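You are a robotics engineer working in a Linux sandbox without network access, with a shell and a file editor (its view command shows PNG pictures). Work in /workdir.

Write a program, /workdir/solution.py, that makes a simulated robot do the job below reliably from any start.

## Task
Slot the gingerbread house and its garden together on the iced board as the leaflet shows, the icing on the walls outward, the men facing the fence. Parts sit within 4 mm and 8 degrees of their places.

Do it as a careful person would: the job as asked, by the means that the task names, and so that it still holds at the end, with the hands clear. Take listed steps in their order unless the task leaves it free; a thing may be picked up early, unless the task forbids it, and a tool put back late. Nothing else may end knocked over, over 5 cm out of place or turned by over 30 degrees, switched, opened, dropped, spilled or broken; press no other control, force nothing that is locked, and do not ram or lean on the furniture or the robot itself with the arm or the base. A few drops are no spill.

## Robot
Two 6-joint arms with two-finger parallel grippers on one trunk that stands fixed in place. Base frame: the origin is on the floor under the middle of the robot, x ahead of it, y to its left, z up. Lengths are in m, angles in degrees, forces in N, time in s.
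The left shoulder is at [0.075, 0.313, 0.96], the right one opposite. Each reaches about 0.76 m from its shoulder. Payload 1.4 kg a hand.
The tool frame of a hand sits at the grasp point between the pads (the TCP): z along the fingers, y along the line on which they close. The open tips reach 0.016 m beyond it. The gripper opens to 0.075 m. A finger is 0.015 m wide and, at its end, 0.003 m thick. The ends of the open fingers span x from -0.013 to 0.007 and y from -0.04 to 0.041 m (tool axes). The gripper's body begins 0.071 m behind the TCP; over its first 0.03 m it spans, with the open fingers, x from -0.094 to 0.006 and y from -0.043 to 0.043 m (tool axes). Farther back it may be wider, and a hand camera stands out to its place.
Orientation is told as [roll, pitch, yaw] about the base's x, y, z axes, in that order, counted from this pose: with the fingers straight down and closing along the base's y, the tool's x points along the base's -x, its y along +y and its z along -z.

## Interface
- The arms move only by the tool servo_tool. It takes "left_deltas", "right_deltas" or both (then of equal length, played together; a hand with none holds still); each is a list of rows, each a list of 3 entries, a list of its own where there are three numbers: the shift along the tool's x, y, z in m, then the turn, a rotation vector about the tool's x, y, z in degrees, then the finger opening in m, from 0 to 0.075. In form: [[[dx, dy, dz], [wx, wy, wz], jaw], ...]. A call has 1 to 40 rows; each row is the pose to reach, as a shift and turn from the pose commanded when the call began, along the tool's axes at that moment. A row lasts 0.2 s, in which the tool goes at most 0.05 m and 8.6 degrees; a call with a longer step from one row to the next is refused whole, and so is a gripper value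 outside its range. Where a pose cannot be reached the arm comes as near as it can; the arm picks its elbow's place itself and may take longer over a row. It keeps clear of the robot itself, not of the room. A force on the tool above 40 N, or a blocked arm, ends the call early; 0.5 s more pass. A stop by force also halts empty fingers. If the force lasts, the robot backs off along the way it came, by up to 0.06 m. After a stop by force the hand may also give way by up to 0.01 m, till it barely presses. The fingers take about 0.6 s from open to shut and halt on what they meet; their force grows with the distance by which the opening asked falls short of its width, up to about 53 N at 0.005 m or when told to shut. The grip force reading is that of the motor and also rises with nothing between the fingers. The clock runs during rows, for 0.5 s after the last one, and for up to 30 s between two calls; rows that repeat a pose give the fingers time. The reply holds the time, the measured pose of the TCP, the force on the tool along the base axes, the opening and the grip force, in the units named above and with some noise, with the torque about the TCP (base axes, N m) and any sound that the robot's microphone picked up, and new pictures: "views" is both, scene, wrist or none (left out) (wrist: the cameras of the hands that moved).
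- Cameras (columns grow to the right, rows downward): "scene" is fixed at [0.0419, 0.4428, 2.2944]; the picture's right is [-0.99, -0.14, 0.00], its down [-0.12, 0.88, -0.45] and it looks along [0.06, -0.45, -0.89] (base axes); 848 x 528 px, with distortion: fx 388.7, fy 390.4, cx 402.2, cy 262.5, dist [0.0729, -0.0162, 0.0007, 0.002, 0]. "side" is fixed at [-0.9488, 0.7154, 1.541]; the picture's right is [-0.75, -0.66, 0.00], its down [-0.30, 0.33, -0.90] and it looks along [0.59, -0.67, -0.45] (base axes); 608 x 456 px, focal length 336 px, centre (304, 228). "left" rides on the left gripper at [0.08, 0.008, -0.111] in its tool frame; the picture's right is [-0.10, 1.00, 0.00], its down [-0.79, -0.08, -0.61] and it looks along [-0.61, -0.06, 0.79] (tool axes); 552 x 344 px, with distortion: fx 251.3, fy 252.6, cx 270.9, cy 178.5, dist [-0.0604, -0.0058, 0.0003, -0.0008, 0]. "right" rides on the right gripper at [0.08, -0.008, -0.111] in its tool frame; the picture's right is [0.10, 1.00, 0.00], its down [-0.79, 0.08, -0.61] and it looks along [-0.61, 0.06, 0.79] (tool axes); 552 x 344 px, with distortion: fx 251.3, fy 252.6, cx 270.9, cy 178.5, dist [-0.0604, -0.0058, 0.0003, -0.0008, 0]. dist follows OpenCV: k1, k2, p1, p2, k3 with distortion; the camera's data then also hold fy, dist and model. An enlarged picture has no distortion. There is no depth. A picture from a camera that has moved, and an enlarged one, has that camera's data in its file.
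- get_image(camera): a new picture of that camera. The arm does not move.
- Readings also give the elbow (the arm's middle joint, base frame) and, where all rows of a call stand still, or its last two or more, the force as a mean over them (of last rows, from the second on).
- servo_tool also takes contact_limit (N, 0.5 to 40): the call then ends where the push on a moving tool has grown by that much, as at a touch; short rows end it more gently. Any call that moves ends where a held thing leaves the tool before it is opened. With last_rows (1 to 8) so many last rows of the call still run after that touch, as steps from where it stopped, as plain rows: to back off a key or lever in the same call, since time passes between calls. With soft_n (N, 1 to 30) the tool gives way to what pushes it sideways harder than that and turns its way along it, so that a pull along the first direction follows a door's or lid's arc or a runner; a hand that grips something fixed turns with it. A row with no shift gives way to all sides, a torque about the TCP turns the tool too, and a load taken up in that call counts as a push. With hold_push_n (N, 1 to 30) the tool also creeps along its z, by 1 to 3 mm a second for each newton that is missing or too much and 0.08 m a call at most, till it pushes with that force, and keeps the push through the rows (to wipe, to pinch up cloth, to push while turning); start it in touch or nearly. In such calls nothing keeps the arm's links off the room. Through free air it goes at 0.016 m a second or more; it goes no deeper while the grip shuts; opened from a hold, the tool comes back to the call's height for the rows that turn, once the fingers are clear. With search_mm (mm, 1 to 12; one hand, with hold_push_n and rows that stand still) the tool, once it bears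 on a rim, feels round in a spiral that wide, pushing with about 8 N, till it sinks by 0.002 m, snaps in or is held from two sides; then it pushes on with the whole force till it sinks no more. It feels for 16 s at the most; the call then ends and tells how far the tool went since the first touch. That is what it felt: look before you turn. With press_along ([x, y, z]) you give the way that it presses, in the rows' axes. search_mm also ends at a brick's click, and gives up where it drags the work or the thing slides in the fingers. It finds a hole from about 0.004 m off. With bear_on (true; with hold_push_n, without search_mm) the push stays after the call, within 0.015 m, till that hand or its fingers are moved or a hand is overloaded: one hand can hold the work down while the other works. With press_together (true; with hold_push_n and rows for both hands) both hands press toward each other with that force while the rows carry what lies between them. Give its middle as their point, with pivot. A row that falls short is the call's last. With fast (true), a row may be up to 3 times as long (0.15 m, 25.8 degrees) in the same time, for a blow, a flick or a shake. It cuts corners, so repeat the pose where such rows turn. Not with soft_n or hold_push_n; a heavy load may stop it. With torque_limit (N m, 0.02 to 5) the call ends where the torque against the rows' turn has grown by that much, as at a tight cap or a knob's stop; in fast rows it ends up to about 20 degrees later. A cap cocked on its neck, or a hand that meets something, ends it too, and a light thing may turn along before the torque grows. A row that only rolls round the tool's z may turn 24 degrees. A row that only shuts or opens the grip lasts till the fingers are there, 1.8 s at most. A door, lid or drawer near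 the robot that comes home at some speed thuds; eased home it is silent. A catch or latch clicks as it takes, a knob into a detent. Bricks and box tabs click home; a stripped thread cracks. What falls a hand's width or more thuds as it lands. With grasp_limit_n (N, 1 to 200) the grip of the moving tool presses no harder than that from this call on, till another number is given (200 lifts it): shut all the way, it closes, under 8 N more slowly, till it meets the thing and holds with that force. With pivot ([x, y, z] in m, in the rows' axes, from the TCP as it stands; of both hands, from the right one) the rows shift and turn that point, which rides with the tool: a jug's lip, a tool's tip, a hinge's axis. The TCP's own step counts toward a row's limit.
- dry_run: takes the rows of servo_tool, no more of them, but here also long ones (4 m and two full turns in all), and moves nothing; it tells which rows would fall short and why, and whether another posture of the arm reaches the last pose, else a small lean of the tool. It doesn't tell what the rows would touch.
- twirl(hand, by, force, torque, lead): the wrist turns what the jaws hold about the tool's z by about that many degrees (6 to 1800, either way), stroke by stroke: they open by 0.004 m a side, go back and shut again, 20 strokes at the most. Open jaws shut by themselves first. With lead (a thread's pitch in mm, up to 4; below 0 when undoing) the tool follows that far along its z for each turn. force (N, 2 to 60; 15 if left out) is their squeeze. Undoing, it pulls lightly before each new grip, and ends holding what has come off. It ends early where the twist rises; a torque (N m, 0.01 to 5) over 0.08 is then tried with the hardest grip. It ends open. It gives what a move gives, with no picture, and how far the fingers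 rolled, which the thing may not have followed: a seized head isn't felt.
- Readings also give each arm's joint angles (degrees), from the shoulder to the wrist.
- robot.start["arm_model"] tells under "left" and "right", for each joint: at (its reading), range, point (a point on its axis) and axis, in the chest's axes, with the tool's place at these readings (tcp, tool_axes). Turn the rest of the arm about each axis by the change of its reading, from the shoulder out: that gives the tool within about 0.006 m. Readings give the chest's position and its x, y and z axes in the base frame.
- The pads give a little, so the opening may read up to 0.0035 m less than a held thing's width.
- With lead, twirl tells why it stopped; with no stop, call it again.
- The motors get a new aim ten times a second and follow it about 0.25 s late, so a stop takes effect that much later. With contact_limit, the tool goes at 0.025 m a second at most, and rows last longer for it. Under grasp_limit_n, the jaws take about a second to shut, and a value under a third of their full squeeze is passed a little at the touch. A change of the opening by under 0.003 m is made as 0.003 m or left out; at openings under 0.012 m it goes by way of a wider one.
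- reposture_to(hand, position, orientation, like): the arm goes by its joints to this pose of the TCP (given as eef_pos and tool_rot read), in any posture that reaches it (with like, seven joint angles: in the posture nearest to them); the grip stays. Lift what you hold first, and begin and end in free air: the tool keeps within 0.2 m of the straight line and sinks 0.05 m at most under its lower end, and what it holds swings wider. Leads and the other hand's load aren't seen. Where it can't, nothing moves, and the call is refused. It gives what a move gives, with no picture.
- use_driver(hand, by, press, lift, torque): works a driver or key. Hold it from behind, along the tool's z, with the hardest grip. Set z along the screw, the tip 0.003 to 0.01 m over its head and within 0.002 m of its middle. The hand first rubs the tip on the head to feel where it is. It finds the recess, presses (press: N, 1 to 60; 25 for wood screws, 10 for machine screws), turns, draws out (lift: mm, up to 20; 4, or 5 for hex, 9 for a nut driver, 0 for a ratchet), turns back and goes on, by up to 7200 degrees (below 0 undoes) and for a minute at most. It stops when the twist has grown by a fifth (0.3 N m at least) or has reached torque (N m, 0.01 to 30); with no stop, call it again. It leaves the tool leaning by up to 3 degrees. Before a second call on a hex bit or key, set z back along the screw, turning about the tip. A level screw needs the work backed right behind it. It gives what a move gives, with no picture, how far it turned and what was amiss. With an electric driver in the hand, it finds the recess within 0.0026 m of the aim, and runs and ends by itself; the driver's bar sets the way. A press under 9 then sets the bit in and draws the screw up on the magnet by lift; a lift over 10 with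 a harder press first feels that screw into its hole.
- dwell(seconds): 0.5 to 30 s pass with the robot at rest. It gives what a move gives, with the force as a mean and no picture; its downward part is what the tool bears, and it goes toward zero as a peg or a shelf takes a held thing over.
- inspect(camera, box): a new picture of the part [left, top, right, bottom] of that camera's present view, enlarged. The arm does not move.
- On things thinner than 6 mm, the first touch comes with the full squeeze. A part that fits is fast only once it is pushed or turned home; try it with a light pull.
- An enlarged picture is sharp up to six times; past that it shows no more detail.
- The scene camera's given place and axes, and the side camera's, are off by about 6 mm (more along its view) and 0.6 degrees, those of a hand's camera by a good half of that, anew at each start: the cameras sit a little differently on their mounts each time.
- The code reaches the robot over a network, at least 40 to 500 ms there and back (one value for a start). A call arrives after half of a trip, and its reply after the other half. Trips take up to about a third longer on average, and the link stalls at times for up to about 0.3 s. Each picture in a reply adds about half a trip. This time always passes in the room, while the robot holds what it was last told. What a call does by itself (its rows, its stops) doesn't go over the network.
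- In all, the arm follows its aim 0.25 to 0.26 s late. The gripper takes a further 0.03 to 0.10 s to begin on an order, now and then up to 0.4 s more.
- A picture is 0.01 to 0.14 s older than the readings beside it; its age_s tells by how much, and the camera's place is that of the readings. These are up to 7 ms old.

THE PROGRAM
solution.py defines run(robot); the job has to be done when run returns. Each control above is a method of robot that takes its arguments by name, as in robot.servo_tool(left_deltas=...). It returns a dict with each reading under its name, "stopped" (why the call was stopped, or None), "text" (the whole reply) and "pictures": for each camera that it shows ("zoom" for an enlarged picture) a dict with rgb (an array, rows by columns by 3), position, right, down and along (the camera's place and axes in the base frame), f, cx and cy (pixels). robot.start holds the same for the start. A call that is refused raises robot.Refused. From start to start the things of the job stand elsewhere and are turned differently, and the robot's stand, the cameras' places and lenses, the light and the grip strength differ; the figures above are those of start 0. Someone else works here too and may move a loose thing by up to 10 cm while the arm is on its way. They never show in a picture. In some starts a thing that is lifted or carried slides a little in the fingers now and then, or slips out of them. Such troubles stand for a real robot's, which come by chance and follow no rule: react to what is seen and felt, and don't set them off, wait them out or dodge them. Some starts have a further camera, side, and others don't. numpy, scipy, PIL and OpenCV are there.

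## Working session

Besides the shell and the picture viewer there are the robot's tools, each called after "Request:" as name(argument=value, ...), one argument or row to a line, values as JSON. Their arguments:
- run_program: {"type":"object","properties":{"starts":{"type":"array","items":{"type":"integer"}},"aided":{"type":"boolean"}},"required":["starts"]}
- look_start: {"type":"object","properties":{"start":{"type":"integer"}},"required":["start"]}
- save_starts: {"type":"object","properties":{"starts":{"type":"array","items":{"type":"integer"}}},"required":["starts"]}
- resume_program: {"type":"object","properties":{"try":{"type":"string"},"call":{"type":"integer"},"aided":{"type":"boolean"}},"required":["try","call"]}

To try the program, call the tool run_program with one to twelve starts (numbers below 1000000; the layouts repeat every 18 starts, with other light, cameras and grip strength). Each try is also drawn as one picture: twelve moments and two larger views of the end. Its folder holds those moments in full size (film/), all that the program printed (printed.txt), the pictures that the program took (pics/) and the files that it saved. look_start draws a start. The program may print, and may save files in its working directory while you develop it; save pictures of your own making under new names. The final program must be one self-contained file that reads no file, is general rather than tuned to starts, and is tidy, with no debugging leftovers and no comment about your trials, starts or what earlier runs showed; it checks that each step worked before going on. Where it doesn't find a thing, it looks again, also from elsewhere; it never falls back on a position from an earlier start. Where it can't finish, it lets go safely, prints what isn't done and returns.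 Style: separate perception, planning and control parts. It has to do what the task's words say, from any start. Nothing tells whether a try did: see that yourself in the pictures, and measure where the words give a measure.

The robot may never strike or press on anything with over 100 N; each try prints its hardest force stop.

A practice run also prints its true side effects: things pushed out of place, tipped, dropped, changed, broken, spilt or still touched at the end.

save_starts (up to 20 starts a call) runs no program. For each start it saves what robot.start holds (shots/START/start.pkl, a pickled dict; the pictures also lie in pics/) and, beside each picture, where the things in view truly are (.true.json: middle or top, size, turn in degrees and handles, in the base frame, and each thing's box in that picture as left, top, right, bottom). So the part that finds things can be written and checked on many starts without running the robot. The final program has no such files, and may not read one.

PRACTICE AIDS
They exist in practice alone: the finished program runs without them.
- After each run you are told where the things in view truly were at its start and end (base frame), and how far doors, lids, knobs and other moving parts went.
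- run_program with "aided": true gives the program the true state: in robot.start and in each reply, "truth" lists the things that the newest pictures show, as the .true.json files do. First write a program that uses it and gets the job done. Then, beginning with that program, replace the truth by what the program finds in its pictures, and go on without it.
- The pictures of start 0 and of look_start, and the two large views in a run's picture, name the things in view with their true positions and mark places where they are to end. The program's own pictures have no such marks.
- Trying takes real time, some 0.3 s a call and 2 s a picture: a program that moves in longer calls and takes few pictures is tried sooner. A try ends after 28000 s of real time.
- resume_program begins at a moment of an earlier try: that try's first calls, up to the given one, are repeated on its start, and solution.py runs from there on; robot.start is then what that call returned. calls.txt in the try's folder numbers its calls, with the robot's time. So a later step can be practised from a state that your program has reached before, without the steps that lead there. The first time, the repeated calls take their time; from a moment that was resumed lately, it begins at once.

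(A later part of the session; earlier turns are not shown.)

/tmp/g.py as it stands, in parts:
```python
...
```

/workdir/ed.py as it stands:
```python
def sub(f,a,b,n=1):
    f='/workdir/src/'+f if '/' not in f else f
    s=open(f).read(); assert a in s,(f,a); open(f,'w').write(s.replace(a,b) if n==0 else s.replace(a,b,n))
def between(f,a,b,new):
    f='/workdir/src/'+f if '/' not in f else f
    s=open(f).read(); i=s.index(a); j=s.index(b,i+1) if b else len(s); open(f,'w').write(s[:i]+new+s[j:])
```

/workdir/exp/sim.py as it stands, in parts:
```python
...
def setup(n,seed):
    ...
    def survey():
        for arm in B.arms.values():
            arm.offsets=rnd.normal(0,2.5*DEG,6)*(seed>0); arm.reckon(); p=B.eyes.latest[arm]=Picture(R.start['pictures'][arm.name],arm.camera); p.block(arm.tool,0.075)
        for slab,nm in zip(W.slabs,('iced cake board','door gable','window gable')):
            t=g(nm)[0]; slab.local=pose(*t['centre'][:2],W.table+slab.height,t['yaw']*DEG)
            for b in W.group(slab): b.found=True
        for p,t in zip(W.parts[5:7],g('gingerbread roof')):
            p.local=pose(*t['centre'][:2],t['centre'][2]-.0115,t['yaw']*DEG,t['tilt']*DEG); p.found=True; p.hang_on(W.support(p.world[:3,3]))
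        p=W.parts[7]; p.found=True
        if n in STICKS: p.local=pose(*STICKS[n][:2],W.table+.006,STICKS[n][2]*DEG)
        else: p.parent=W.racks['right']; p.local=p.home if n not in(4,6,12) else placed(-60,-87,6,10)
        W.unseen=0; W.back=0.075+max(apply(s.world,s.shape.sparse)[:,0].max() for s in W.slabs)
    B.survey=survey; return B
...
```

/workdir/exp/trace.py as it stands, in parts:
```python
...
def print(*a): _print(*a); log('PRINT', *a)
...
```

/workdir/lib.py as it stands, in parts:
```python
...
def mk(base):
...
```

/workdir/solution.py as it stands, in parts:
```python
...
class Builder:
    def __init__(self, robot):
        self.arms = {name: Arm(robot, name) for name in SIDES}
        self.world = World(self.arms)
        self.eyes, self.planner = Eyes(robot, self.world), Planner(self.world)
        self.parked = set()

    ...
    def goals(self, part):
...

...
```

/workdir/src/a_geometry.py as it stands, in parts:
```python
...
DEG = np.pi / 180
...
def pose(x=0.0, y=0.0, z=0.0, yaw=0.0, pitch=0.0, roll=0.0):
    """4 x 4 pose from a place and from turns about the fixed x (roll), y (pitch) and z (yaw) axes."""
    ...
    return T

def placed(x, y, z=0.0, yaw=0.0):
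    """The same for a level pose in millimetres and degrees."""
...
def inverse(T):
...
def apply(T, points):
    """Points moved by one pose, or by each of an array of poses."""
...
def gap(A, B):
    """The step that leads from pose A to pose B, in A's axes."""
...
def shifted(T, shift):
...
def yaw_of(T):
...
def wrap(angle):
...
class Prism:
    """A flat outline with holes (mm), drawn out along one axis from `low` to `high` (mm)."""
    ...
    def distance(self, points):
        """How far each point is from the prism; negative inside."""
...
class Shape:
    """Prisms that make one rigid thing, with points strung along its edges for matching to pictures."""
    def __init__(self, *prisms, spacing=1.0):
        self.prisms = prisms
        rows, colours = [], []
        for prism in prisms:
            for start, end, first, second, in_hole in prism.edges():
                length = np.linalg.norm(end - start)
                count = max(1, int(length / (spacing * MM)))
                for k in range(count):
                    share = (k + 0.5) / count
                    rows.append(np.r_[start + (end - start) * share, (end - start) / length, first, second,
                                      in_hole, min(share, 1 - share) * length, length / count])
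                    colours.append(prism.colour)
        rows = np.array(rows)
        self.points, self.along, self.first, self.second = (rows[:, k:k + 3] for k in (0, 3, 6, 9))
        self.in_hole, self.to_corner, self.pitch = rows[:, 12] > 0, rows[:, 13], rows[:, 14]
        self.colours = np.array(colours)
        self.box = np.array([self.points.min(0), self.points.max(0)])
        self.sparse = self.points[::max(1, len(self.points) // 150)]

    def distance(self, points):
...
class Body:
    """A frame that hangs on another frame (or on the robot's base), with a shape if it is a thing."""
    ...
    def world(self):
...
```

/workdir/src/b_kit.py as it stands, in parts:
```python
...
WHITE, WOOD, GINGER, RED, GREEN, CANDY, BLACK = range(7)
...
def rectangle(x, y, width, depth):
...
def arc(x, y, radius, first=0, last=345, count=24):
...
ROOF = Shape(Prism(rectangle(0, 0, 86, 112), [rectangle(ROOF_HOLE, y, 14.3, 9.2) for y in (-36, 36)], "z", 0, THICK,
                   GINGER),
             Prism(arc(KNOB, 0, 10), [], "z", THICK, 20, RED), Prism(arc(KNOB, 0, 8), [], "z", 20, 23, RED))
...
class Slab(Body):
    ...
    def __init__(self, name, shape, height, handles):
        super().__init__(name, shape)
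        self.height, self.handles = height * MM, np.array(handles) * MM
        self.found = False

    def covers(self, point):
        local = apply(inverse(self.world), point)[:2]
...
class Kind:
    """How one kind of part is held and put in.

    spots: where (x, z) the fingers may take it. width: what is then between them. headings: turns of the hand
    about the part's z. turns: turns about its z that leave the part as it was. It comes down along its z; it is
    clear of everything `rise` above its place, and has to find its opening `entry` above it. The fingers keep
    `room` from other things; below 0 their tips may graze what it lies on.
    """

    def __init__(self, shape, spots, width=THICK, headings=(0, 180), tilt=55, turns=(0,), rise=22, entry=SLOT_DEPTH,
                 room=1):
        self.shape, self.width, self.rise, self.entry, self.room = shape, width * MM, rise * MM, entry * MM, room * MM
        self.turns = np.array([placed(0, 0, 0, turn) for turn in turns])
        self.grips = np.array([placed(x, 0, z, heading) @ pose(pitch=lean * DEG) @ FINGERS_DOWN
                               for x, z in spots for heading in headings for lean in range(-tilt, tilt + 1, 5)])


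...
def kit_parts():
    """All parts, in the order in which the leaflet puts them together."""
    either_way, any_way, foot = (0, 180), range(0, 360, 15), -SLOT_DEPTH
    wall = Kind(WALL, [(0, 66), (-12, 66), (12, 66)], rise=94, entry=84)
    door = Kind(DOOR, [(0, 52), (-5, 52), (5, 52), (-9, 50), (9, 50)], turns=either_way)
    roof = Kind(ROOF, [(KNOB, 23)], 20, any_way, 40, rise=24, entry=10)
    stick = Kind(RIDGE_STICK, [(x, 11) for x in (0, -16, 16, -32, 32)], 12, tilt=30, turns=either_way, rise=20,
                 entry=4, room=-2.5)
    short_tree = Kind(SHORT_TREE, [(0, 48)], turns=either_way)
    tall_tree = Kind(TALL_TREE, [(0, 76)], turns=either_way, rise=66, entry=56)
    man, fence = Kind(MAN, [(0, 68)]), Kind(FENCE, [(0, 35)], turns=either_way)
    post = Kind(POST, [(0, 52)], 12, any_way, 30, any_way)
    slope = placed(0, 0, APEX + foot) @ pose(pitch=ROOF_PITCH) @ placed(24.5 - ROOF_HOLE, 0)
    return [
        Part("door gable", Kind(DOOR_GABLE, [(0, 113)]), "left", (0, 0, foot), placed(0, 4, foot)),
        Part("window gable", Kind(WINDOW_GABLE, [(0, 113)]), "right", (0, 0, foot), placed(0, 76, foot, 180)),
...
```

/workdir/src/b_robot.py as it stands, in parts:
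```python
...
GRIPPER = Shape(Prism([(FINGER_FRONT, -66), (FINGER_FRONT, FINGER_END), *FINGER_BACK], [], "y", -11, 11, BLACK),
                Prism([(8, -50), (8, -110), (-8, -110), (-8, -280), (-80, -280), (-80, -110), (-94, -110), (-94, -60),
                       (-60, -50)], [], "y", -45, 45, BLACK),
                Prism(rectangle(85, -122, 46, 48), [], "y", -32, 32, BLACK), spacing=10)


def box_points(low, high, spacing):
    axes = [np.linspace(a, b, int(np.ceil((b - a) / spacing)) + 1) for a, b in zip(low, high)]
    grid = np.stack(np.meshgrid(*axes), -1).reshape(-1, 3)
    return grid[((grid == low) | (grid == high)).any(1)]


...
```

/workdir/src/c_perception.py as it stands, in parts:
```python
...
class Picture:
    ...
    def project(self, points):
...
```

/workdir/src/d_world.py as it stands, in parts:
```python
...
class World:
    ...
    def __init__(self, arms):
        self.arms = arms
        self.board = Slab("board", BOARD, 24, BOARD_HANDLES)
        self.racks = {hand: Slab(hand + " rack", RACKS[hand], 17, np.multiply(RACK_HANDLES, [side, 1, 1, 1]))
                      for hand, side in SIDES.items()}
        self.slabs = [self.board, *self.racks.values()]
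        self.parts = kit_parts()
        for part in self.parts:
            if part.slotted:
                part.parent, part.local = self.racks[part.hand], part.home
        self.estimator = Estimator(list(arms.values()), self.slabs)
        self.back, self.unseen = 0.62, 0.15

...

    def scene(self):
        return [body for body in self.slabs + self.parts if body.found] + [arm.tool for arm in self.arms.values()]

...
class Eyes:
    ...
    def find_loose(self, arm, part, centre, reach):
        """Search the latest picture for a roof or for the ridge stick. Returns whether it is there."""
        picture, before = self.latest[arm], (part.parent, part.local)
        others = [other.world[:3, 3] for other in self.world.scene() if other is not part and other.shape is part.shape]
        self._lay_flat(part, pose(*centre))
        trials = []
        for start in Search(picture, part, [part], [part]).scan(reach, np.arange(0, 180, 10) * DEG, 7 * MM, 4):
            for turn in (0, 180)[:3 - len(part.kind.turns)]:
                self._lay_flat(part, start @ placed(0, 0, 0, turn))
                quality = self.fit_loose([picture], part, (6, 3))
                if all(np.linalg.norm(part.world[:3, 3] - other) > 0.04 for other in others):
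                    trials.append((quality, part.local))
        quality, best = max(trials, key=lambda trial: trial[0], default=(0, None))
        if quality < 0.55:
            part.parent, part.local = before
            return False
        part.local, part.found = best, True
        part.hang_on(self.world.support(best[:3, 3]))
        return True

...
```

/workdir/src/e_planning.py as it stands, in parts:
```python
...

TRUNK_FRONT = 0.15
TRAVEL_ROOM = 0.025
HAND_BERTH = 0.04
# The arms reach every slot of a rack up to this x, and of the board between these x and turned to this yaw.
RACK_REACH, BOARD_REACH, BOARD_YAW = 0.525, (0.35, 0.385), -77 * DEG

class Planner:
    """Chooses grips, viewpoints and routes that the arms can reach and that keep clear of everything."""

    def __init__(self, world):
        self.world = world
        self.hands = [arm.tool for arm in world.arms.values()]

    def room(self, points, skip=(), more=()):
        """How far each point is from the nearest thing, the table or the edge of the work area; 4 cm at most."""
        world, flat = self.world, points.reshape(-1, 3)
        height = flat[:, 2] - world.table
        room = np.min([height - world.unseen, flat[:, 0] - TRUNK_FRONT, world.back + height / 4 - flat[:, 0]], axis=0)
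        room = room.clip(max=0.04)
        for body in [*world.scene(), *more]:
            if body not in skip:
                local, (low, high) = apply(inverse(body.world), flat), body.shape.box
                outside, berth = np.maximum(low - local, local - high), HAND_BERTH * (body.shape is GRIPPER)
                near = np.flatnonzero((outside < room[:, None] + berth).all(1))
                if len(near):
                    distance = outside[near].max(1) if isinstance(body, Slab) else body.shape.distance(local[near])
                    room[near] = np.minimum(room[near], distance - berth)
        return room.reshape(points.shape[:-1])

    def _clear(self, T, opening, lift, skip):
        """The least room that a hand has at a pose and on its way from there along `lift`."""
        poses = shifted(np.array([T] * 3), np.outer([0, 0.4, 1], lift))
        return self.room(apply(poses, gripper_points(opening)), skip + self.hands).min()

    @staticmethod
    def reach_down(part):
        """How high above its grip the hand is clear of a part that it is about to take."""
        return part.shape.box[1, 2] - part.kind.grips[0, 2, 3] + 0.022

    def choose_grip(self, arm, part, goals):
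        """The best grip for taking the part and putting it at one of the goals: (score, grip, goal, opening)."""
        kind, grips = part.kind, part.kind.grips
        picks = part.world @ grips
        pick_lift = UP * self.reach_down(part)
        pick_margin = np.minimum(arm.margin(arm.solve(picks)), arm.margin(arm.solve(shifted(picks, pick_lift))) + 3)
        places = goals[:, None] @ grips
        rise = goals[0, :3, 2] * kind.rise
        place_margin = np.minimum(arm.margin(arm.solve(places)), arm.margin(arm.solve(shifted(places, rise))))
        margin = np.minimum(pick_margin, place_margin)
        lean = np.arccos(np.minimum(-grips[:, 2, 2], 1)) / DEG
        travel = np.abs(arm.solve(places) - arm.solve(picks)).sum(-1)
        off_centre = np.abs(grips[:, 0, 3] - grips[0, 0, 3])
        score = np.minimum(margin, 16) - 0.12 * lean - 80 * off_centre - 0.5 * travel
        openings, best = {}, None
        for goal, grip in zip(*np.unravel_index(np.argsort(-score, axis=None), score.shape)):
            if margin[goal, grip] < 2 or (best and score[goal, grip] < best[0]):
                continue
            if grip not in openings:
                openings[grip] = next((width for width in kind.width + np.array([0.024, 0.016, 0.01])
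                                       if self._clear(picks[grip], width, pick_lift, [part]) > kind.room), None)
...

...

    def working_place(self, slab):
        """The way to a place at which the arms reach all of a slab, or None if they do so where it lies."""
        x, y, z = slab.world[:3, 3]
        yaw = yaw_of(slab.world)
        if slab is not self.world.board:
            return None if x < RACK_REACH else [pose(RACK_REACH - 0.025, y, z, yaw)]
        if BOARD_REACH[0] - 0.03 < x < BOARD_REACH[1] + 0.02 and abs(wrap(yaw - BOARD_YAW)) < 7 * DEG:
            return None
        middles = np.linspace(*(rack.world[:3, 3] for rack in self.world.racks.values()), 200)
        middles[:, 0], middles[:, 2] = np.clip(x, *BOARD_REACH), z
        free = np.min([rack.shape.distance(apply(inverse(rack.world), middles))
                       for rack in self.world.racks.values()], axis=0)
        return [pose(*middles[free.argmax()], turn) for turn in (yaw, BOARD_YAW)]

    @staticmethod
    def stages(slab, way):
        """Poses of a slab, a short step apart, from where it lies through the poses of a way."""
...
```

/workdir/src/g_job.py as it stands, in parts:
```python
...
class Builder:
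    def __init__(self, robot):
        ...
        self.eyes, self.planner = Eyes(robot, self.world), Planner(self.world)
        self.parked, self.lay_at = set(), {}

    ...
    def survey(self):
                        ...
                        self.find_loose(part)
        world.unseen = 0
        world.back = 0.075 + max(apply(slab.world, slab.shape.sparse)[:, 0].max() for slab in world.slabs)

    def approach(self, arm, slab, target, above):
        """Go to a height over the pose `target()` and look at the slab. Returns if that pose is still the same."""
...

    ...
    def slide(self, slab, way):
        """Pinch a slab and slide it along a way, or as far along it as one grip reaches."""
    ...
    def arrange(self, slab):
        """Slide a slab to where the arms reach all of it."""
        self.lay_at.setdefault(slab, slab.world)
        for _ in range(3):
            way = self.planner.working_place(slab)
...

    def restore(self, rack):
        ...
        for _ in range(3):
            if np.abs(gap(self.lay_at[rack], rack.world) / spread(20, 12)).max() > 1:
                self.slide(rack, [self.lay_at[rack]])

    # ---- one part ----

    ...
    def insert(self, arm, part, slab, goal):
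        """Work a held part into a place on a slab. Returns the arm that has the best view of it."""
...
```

View /workdir/v/a.png

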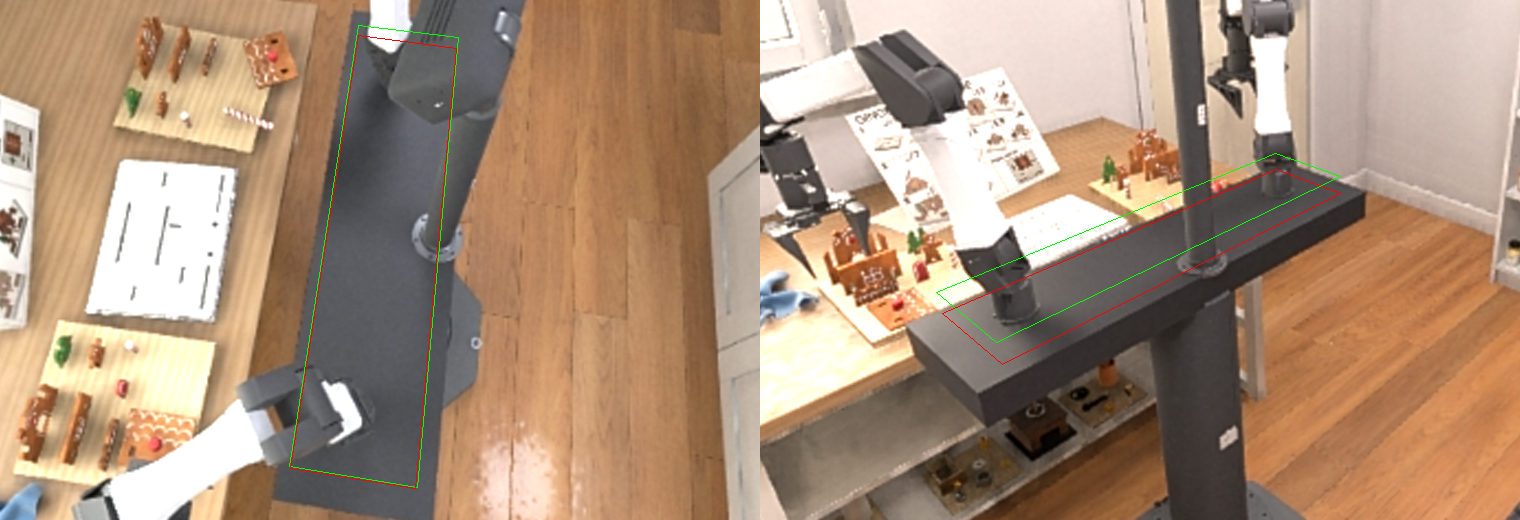

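```bash
cd /workdir; cat > /tmp/b2.py <<'E'
import sys; sys.path.insert(0,'/workdir')
from lib import *
from scipy.optimize import least_squares
k=2.2; pics={}; off={}
for nm in('scene','side'):
    p=pics[nm]=mk(f'shots/0/pics/000_{nm}'); c=(p.project(np.array([[.14,-.38,.86],[.14,.38,.86],[-.05,.38,.86],[-.05,-.38,.86]]))*k).mean(0).astype(int); off[nm]=np.array([max(c[0]-380,0),max(c[1]-260,0)])
obs=[('scene',(272,498),(1,1,0)),('scene',(353,11),(1,-1,0)),('side',(906-760,325),(1,1,0)),('side',(980-760,392),(0,1,0)),('side',(1365-760,193),(0,-1,0)),('side',(982-760,428),(0,1,1))]
def res(v): return np.concatenate([pics[n].project(np.array([[v[0] if f else v[1],s*v[2],v[3]-b*v[4]]]))[0]*k-off[n]-px for n,px,(f,s,b) in obs])
r=least_squares(res,[.15,-.08,.45,.84,.05]); print(r.x,r.fun)
E
python /tmp/b2.py
```

```text
[ 0.1602 -0.0752  0.429   0.8557  0.0625] [-0.0435  5.3283 -1.5128  3.2981  0.2045 -0.1165 -2.0408  0.177  -1.023  -1.7944  4.9475 -1.2877]
```

```bash
cd /workdir
python - <<'E'
from ed import *
sub('b_robot.py','def box_points','''TRUNK = Body("trunk", Shape(Prism(rectangle(40, 0, 250, 900), [], "z", 790, 862, BLACK),
                            *(Prism(arc(60, y, 55, 0, 315, 8), [], "z", 862, 1020, BLACK) for y in (-300, 300)),
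                            Prism(rectangle(-40, 0, 140, 140), [], "z", 0, 1500, BLACK), spacing=200))


def box_points''')
sub('b_robot.py','spacing=10)\n\n\nTRUNK','spacing=10)\nTRUNK')
sub('a_geometry.py','self.box = np.array([self.points.min(0), self.points.max(0)])','''corners = np.vstack([prism.box @ prism.axes for prism in prisms])
        self.box = np.array([corners.min(0), corners.max(0)])''')
sub('e_planning.py','TRUNK_FRONT = 0.15\n','')
sub('e_planning.py','HAND_BERTH = 0.04\n','BERTHS = {GRIPPER: 0.04, TRUNK.shape: 0.012}\n')
between('e_planning.py','        room = np.min([height','            if body not in skip','''        room = np.minimum(height - world.unseen, world.back + height / 4 - flat[:, 0]).clip(max=0.04)
        for body in [*world.scene(), TRUNK, *more]:
''')
sub('e_planning.py','HAND_BERTH * (body.shape is GRIPPER)','BERTHS.get(body.shape, 0)')
sub('e_planning.py','the table or the edge of the work area; 4 cm at most','the table or the back of the work area; 4 cm at most')
E
(python exp/sim.py 0,1,2,3,4,5,6,7,8 1 > /tmp/s1.txt 2>&1 &  python exp/sim.py 9,10,11,12,13,14,15,16,17 1 > /tmp/s2.txt 2>&1; wait); cat /tmp/s1.txt /tmp/s2.txt | grep -v " h .*[0-9]s$" | cut -c1-130; python /tmp/g.py 16 "window gable" 0.385 0.082 -77 | head -24
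```

```text
layout 0
layout 1
  tall tree      score 8 lean -25 open 31 room 18 marg 2 miss 0 face 90 vis 89 2s
layout 2
ridge stick: no grip reaches it
layout 3
layout 4
layout 5
layout 6
layout 7
  ridge stick    score 3 lean -15 open 36 room 12 marg 10 miss 0 face 88 vis 82 1s
layout 8
layout 9
layout 10
  right roof     score 13 lean 0 open 44 room -1 marg 14 miss 0 face 75 vis 71 1s
ridge stick: no grip reaches it
layout 11
layout 12
layout 13
  window gable   score 13 lean -5 open 31 room 18 marg 2 miss 0 face 86 vis 90 1s
  left wall      score 3 lean -35 open 31 room 9 marg 6 miss 0 face 84 vis 88 0s
layout 14
  ridge stick    score 0 lean 0 open 36 room 8 marg 3 miss 0 face 87 vis 82 2s
layout 15
ridge stick: no grip reaches it
layout 16
  window gable   score -2 lean 20 open 31 room 17 marg 2 miss 48 face 84 vis 82 1s
  ridge stick    score -4 lean -30 open 36 room 13 marg 3 miss 0 face 88 vis 84 1s
layout 17
0 spot [  0.   0. 113.] hd  1 lean -55 marg [ -5.2 -12.4  18.1  16.7] room 19.5 40.0 [ 34.5  53.9  62.   36.4  40.3 -55.6]
0 spot [  0.   0. 113.] hd  1 lean -50 marg [ 0.6 -6.5 15.2 13.4] room 27.3 40.0 [ 35.7  55.7  56.2  43.4  45.  -57. ]
0 spot [  0.   0. 113.] hd  1 lean -45 marg [ 5.3 -1.7 11.9  9.6] room 36.0 40.0 [ 37.   58.1  49.5  50.3  49.7 -57.9]
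0 spot [  0.   0. 113.] hd  1 lean -40 marg [9.2 2.1 7.7 4.4] room 40.0 40.0 [ 38.3  61.5  41.2  57.6  54.5 -58.4]
0 spot [  0.   0. 113.] hd -1 lean  20 marg [16.7 10.   3.9  3.7] room 40.0 40.0 [ 35.8  63.6  39.7  68.7  71.6 114.1]
0 spot [  0.   0. 113.] hd -1 lean  25 marg [14.6  8.   4.5  4.5] room 40.0 40.0 [ 34.5  60.8  47.2  62.3  66.9 113.5]
0 spot [  0.   0. 113.] hd -1 lean  30 marg [12.2  5.8  4.8  4.8] room 40.0 40.0 [ 33.4  59.   53.   56.6  62.1 113.2]
0 spot [  0.   0. 113.] hd -1 lean  35 marg [9.4 3.1 4.8 4.8] room 30.5 40.0 [ 32.3  57.9  57.8  51.3  57.2 113.2]
0 spot [  0.   0. 113.] hd -1 lean  40 marg [ 6.  -0.2  4.6  4.6] room 20.3 40.0 [ 31.3  57.3  61.9  46.1  52.4 113.4]
0 spot [  0.   0. 113.] hd -1 lean  45 marg [ 1.9 -4.1  4.   4. ] room 10.1 40.0 [ 30.4  57.1  65.5  40.8  47.6 114. ]
0 spot [  0.   0. 113.] hd -1 lean  50 marg [-3.2 -9.   3.   3. ] room 0.8 40.0 [ 29.7  57.2  68.6  35.3  42.8 115. ]
```

```bash
cd /workdir; python - <<'E'
from ed import *
sub('b_kit.py','''                 room=1):''','''                 room=1, rolls=(0,)):''')
sub('b_kit.py','[placed(0, 0, 0, turn) for turn in turns]','[pose(yaw=turn * DEG, roll=roll * DEG) for turn in turns for roll in rolls]')
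sub('b_kit.py','entry=4, room=-2.5)','entry=4, room=-2.5, rolls=(0, -10, 10, -20, 20))')
sub('b_kit.py',"turns: turns about its z that leave the part as it was. It comes","turns, rolls: turns about its z and its x that leave it as it was. It comes")
sub('d_world.py','(0, 180)[:3 - len(part.kind.turns)]','(0, 180) if part.shape is ROOF else (0,)')
sub('e_planning.py','- 80 * off_centre - 0.5 * travel','- 80 * off_centre - 0.5 * travel + 30 * (upright - 1)')
sub('e_planning.py','        score = np.minimum(margin, 16)','        upright = goals[:, None, :3, 2] @ goals[0, :3, 2]\n        score = np.minimum(margin, 16)')
E
cat > /tmp/o.py <<'E'
import sys; sys.path.insert(0,'/workdir/exp')
from sim import *
for n in map(int,sys.argv[1].split(',')):
    B=setup(n,0); B.survey(); W=B.world; P=B.planner
    for r in W.racks.values():
        if r.local[0,3]>.5: r.local[0,3]=float(sys.argv[2])
    W.parts[7].parent=W.racks['right']; W.parts[7].local=W.parts[7].home
    y=np.mean([r.local[1,3] for r in W.racks.values()]); print('layout',n,'y %.3f'%y)
    keep=[(p.parent,p.local) for p in W.parts]
    for x in (.31,.33,.35,.37,.39):
        row=''
        for yaw in (-98,-90,-83,-76,-69):
            W.board.local=pose(x,y,.764,yaw*DEG); sc=[]
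            for p,k in zip(W.parts,keep): p.parent,p.local=k
            for p in W.parts:
                arm=B.arms[p.hand]; r=_cg0(P,arm,p,W.board.world@p.goal@p.kind.turns) if 0 else P.choose_grip(arm,p,W.board.world@p.goal@p.kind.turns); sc.append(r[0] if r else -9); p.parent,p.local=W.board,p.goal
            o=np.argsort(sc)[:2]; row+=' | '+' '.join('%2d:%2.0f'%(i,sc[i]) for i in o)
        print('  %.2f'%x,row,flush=True)
E
(python /tmp/o.py 16,10,14 .49 > /tmp/s1.txt 2>&1 &  python /tmp/o.py 13,6,1 .49 > /tmp/s2.txt 2>&1; wait); cat /tmp/s1.txt /tmp/s2.txt
```

```text
layout 16 y 0.081
  0.31  |  4:-9 13:-9 |  4:-9 13:-9 | 12:-9  9:-9 | 12:-9  9:-9 | 12:-9  9:-9
  0.33  |  4:-9  9:-2 |  4:-9  9: 1 |  9:-7  4:-2 |  9:-7  7: 2 |  9:-9  7:-0
  0.35  |  4:-9  9:-3 |  4:-9  9:-0 |  4:-3  7:-0 |  7:-3  9:-2 |  7:-6  9: 3
  0.37  |  9:-5  7:-1 |  7:-3  9:-3 |  7:-6  1: 4 |  7:-10  1: 2 |  7:-9  1: 3
  0.39  |  9:-8  7:-6 |  7:-9  9:-7 |  7:-9  1: 2 |  7:-9  1: 0 |  7:-9  1:-3
layout 10 y 0.038
  0.31  |  4:-9 13:-9 |  4:-9 13:-9 | 12:-9  4: 2 | 12:-9  9: 2 | 12:-9  9: 6
  0.33  |  4:-9  9: 6 |  4:-9  9: 7 |  4: 3  9: 6 |  9: 6  7: 8 |  7: 6  9: 6
  0.35  |  4:-9  9: 5 |  4:-9  9: 7 |  4: 1  9: 7 |  7: 5  9: 6 |  7: 2  9: 6
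  0.37  |  9: 3  4: 5 |  4: 5  7: 5 |  7: 3  4: 5 |  7:-0  4: 7 |  7:-5  9: 7
  0.39  |  9: 1  7: 3 |  7:-0  4: 5 |  7:-4  4: 5 |  7:-9  4: 5 |  7:-9  1: 5
layout 14 y -0.020
  0.31  |  4:-9 13:-9 | 12:-9 13:-9 | 12:-9  4: 6 | 12:-9  9: 9 | 12:-9  9: 9
  0.33  |  4:-9  9: 7 |  4:-1  9: 8 |  4: 7  9: 8 |  9: 8  7:10 | 12: 6  7: 9
  0.35  |  4:-9  9: 7 |  4:-3  9: 7 |  4: 5  9: 8 |  9: 8  7: 9 |  7: 8  9: 8
  0.37  |  4: 4  9: 7 |  4: 3  9: 7 |  4: 3  9: 7 |  9: 7  7: 7 |  7: 6  9: 8
  0.39  |  4: 4  9: 7 |  4: 3  9: 7 |  4: 3  7: 7 |  7: 4  9: 7 |  7: 1  9: 7
layout 13 y -0.122
  0.31  |  4:-9 13:-9 | 12:-9 13:-9 | 12:-9  2:10 | 12:-9  2:10 | 12:-9  4: 9
  0.33  |  4:-9  2: 7 |  4: 4  2: 8 |  2: 9  4:12 | 12: 8  2: 9 | 12:-9  4: 6
  0.35  |  4:-9  2: 6 |  4: 2  2: 6 |  2: 6  4:10 |  2: 6  4:10 |  4: 3  2: 7
  0.37  |  2: 3  4: 3 |  4: 3  2: 4 |  2: 4  4: 8 |  2: 4  4: 9 |  4:-1  2: 4
  0.39  |  2:-1  4: 4 |  2:-1  4: 5 |  2:-1  4: 5 |  2:-1  4: 7 |  4:-9  2:-1
layout 6 y -0.070
  0.31  |  4:-9 13:-9 | 12:-9 13:-9 | 12:-9  4: 9 | 12:-9  9:12 | 12:-9  9:12
  0.33  |  4:-9  9:10 |  4: 2  9:10 |  4: 9  9:10 | 12: 9  9:11 | 12: 1  9:12
  0.35  |  4:-9  9: 9 |  4:-0  9: 9 |  4: 8  9: 9 |  9:10  7:12 |  9:10  7:12
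  0.37  |  4: 4  9: 8 |  4: 3  9: 9 |  4: 5  9: 9 |  9: 9  7:12 |  9:10  7:12
  0.39  |  4: 4  9: 8 |  4: 5  9: 8 |  4: 5  9: 9 |  9: 9  7: 9 |  7: 9  9: 9
layout 1 y -0.032
  0.31  |  4:-9 13:-9 | 12:-9 13:-9 | 12:-9  4: 6 | 12:-9  9:10 | 12:-9  9:10
  0.33  |  4:-9  9: 8 |  4:-0  9: 9 |  4: 7  9: 9 |  9: 9 12:10 | 12: 6  9: 9
  0.35  |  4:-9  9: 8 |  4:-3  9: 8 |  4: 6  9: 8 |  9: 9  7:11 |  9: 9  7:11
  0.37  |  4: 4  9: 7 |  4: 3  9: 8 |  4: 3  9: 8 |  9: 8  7: 9 |  9: 8  7: 9
  0.39  |  4: 4  9: 6 |  4: 4  9: 7 |  4: 4  9: 7 |  7: 7  9: 8 |  7: 7  9: 8
```

```bash
cd /workdir; python - <<'E'
from ed import *
between('e_planning.py','# The arms reach every slot','\n\n\nclass Planner','''# The arms reach every slot of a rack at this x or nearer, and of the board when it lies about like this.
RACK_X, RIGHT_RACK_Y = 0.5, -0.33
BOARD_X, BOARD_Y, BOARD_YAW = 0.35, -0.03, -77 * DEG''')
between('e_planning.py','    def working_place','    @staticmethod\n    def stages','''    def working_place(self, slab):
        """The way to a place at which the arms reach all of a slab, or None if they do so where it lies."""
        world, (x, y, z), yaw = self.world, slab.world[:3, 3], yaw_of(slab.world)
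        if slab is not world.board:
            aside = max(RIGHT_RACK_Y, slab.lay_at[1, 3] - 0.035) if slab is world.racks["right"] else y
            return None if x < RACK_X + 0.025 and y < aside + 0.025 else [pose(min(x, RACK_X), min(y, aside), z, yaw)]
        racks = list(world.racks.values())
        middles = np.linspace(*(rack.world[:3, 3] for rack in racks), 200)
        middles[:, 0], middles[:, 2] = max(BOARD_X, world.front + 0.01), z
        free = np.min([rack.shape.distance(apply(inverse(rack.world), middles)) for rack in racks], axis=0)
        middle = middles[np.argmax(np.minimum(free, 0.178) - 0.05 * np.abs(middles[:, 1] - BOARD_Y))]
        if -0.015 < x - middle[0] < 0.025 and abs(y - middle[1]) < 0.025 and abs(wrap(yaw - BOARD_YAW)) < 6 * DEG:
            return None
        return [pose(*middle, turn) for turn in (yaw, BOARD_YAW)]

''')
sub('b_kit.py','''        self.found = False

    def covers''','''        self.found, self.lay_at = False, None

    def covers''')
sub('d_world.py','self.back, self.unseen = 0.62, 0.15','self.front, self.back, self.unseen = 0.3, 0.62, 0.15')
sub('d_world.py','    def scene(self):','''    def note_extent(self):
        """All things are found: the table is free between the fronts and the backs of the slabs, and a bit beyond."""
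        for slab in self.slabs:
            slab.lay_at = slab.world
        along = np.concatenate([apply(slab.world, slab.shape.sparse)[:, 0] for slab in self.slabs])
        self.front = min(apply(rack.world, rack.shape.sparse)[:, 0].min() for rack in self.racks.values())
        self.back, self.unseen = along.max() + 0.07, 0

    def scene(self):''')
between('g_job.py','        world.unseen = 0','    def approach','        world.note_extent()\n\n')
sub('g_job.py','self.parked, self.lay_at = set(), {}','self.parked = set()')
sub('g_job.py','        self.lay_at.setdefault(slab, slab.world)\n','')
between('g_job.py','''            if np.abs(gap(self.lay_at''','    # ---- one part','''            short = rack.lay_at[0, 3] - rack.world[0, 3]
            if short > 0.022:
                self.slide(rack, [shifted(rack.world, [short, 0, 0])])

''')
sub('exp/sim.py',"W.unseen=0; W.back=0.075+max(apply(s.world,s.shape.sparse)[:,0].max() for s in W.slabs)","W.note_extent()")
E
(python exp/sim.py 0,1,2,3,4,5,6,7,8 2 > /tmp/s1.txt 2>&1 &  python exp/sim.py 9,10,11,12,13,14,15,16,17 2 > /tmp/s2.txt 2>&1; wait); cat /tmp/s1.txt /tmp/s2.txt | grep -v " h .*[0-9]s$" | cut -c1-130
```

```text
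layout 0
layout 1
  window gable   score 13 lean -10 open 31 room 18 marg 2 miss 0 face 86 vis 90 1s
  tall tree      score 9 lean -20 open 31 room 18 marg 2 miss 0 face 90 vis 89 2s
layout 2
  ridge stick    score 10 lean 15 open 36 room -1 marg 3 miss 0 face 90 vis 78 3s
  ridge stick    score -0 lean 0 open 36 room 5 marg 4 miss 0 face 95 vis 82 3s
layout 3
layout 4
layout 5
  window gable   score 12 lean -15 open 31 room 18 marg 2 miss 0 face 90 vis 94 1s
layout 6
layout 7
  tall tree      score 9 lean -20 open 31 room 18 marg 2 miss 0 face 90 vis 89 2s
layout 8
layout 9
layout 10
  right roof     score 13 lean 0 open 44 room -6 marg 19 miss 0 face 75 vis 72 1s
  tall tree      score 6 lean -30 open 31 room 18 marg 2 miss 0 face 90 vis 88 1s
layout 11
  tall tree      score 9 lean -20 open 31 room 18 marg 2 miss 0 face 90 vis 89 2s
layout 12
layout 13
  left wall      score 2 lean -25 open 31 room 9 marg 6 miss 0 face 84 vis 89 1s
layout 14
layout 15
layout 16
layout 17
```

```bash
cd /workdir && ls && wc -l src/*.py && cat exp.sh && cat exp/trace.py
```

```text
S.pkl
dev.py
ed.py
exp
exp.sh
explib.py
feas.py
kin.py
lib.py
pics
runs
sh.py
shots
solution.py
src
start0
v
  213 src/a_geometry.py
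  158 src/b_kit.py
  118 src/b_robot.py
  323 src/c_perception.py
  272 src/d_world.py
  249 src/e_planning.py
  239 src/f_control.py
  293 src/g_job.py
 1865 total
#!/bin/bash
# usage: exp.sh [file.py]  -> solution.py = src/[a-y] + tracing + file (may redefine main(B))
cat src/[a-y]_*.py exp/trace.py $1 > solution.py


# ---------- development tracing (not part of the final file) ----------
import time, traceback, pickle, os
np.set_printoptions(precision=1, suppress=True, linewidth=200)
LOG = open('log.txt', 'w', buffering=1); DEV = dict(t=0, n=0, B=None, goal=None, calls=0, depth=0)
def log(*a): print('%5.0f' % DEV['t'], ' ' * DEV['depth'], *a, file=LOG)
def mmdeg(s): return '[%s]' % ' '.join('%.1f' % v for v in np.r_[s[:3] / MM, s[3:] / DEG])
def overlay(pic, contours, name, k=2):
    im = cv2.resize(np.clip(pic.rgb, 0, 255).astype('u1'), None, fx=k, fy=k, interpolation=cv2.INTER_CUBIC)
    for c in contours:
        if c.picture is pic and len(c.points):
            for p, m, s, cr in zip(c.pixels(), c.misfit(), c.strength, c.crease):
                col = ((0, 200, 255) if cr else (0, 255, 0)) if s > 0.1 and abs(m) < 1.2 else (255, 0, 255)
                cv2.circle(im, (int((p[0] * k - .5) * 16), int((p[1] * k - .5) * 16)), 16, col, -1, cv2.LINE_AA, 4)
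    cv2.imwrite('o_%s.jpg' % name, im[:, :, ::-1], [1, 85])
def traced(cls, name, after=None, before=None):
    f = getattr(cls, name)
    def g(self, *a, **k):
        names = ' '.join(x.name for x in a if hasattr(x, 'name'))
        if before: log('>', name, names); before(self, *a)
        t = time.process_time(); DEV['depth'] += 1
        try: r = f(self, *a, **k)
        finally: DEV['depth'] -= 1
        if after:
            s = after(self, r, *a)
            if s is not None: log(name, names, s, '(%.1fs)' % (time.process_time() - t) if time.process_time() - t > .6 else '')
        return r
    setattr(cls, name, g)
_fit_init = Fit.__init__
def fit_init(self, pictures, *a, **k): _fit_init(self, pictures, *a, **k); DEV['fit'] = self; self.pictures = pictures
Fit.__init__ = fit_init
def shot(arm, tag, extra=()):
    DEV['n'] += 1; B = DEV['B']; pic = B.eyes.latest[arm]; scene = B.world.scene(); cs = [Contour(pic, b, scene) for b in scene]
    for c in cs: c.match(3)
    overlay(pic, cs, '%03d_%s' % (DEV['n'], tag))
    for p in DEV['fit'].pictures[1:]:
        if p.focal[0] > 300: overlay(p, DEV['fit'].contours, '%03d_%s_z' % (DEV['n'], tag))
    return '#%d' % DEV['n']
def err(arm):
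    if arm.load is None or DEV['goal'] is None: return None
    return mmdeg(gap(DEV['slab'].world @ DEV['goal'], arm.load.world))
def slabs(s): return '%.3f %.3f %.1f' % (*s.world[:2, 3], yaw_of(s.world) / DEG)
_read = Arm.read
import re
def read(self, reply):
    if reply is not DEV.get('reply') and 'text' in reply:
        odd = [l for l in reply['text'].splitlines() if not re.match(r'(time_s|left_|right_|chest|picture|(left|right) joints allow|$)', l)]
        if odd and DEV['B']: log('TEXT', odd)
    _read(self, reply); DEV['t'] = reply['time_s']; DEV['calls'] += 1; DEV['reply'] = reply
Arm.read = read
traced(Eyes, '_fit_slab', lambda s, r, *a: DEV.setdefault('q', []).append('%.2f' % r[0]))
traced(Eyes, 'fit_loose', lambda s, r, *a: DEV.setdefault('q', []).append('%.2f' % r))
def quals(): return ','.join(DEV.pop('q', []))
traced(Eyes, 'track', lambda s, r, arm, slab: '%s %s %s res %s' % (r, quals(), slabs(slab), mmdeg(to_step(arm.residual))) + ('' if r else shot(arm, 'track')))
traced(Eyes, 'find', lambda s, r, arm, slab, *a: '%s %s %s %s %s' % (r, quals(), slabs(slab), arm.offsets / DEG, shot(arm, 'find')))
traced(Eyes, 'find_loose', lambda s, r, arm, part, *a: '%s %s %s z%.3f %s' % (r, quals(), slabs(part), part.world[2, 3], shot(arm, 'loose')))
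traced(Eyes, 'refit', lambda s, r, arm, part, *a: '%.2f %s %s' % (r, mmdeg(gap(DEV['fit'].expected[part], part.local)), shot(arm, 'refit')))
traced(Eyes, 'align', lambda s, r, arm, w, part, *a: '%s %.2f hold %s err %s %s %s' % (r, DEV['fit'].quality([part]), mmdeg(to_step(arm.hold.local)), err(arm), shot(arm, 'align'), shot(w, 'watch') if w else ''))
traced(Arm, 'line', lambda s, r, *a: err(s))
traced(Arm, 'set_jaw', lambda s, r, *a: '%.1f' % (s.opening / MM))
traced(Planner, 'choose_grip', lambda s, r, *a: r and 'score %.1f lean %.0f open %.0f' % (r[0], np.arcsin(r[1][2, 0]) / DEG, r[3] / MM))
traced(Planner, 'choose_view', lambda s, r, *a: '')
traced(Seating, 'work_home', lambda s, r: r, lambda s: None)
traced(Builder, 'insert', lambda s, r, *a: DEV.update(goal=None), lambda s, arm, part, slab, goal: DEV.update(goal=goal, slab=slab))
traced(Builder, 'carry', lambda s, r, *a: 'done', lambda s, *a: None)
traced(Builder, 'slide', lambda s, r, slab, way: slabs(slab), lambda s, slab, way: log('  from', slabs(slab), 'to', way[-1][:2, 3] * 1e3))
traced(Planner, 'choose_handle', lambda s, r, *a: '%s %s lean %.0f n %d' % (r[0].name, r[1][:3, 3] * 1e3, np.arcsin(r[1][2, 0]) / DEG, r[4]))
_print = print
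def print(*a): _print(*a); log('PRINT', *a)
def run(robot):
    B = DEV['B'] = Builder(robot); t0 = time.time()
    try: main(B)
    except Exception: log(traceback.format_exc()); print(traceback.format_exc().splitlines()[-1])
    print('t %.0f calls %d real %.0f cpu %.0f' % (DEV['t'], DEV['calls'], time.time() - t0, time.process_time()), 'fitted:', ''.join('01'[int(p.fitted)] for p in B.world.parts))
def main(B): B.build()
def only(B, names):
    B.survey()
    for p in B.world.parts:
        if p.name in names: B.fit(p)
JL = []
_follow = Arm.follow
def follow(self, path):
    m0 = self.motors.copy(); j0 = self.joints.copy(); way = _follow(self, path)
    JL.append(dict(t=DEV['t'], h=self.name, m0=m0, m=self.motors.copy(), c=self.command.copy(), way=way, want=path[-1] - j0, miss=self.joints - path[-1], n=len(path), load=self.load is not None, lag=self.lag.copy()))
    pickle.dump(JL, open('joints.pkl', 'wb')); return way
Arm.follow = follow
```

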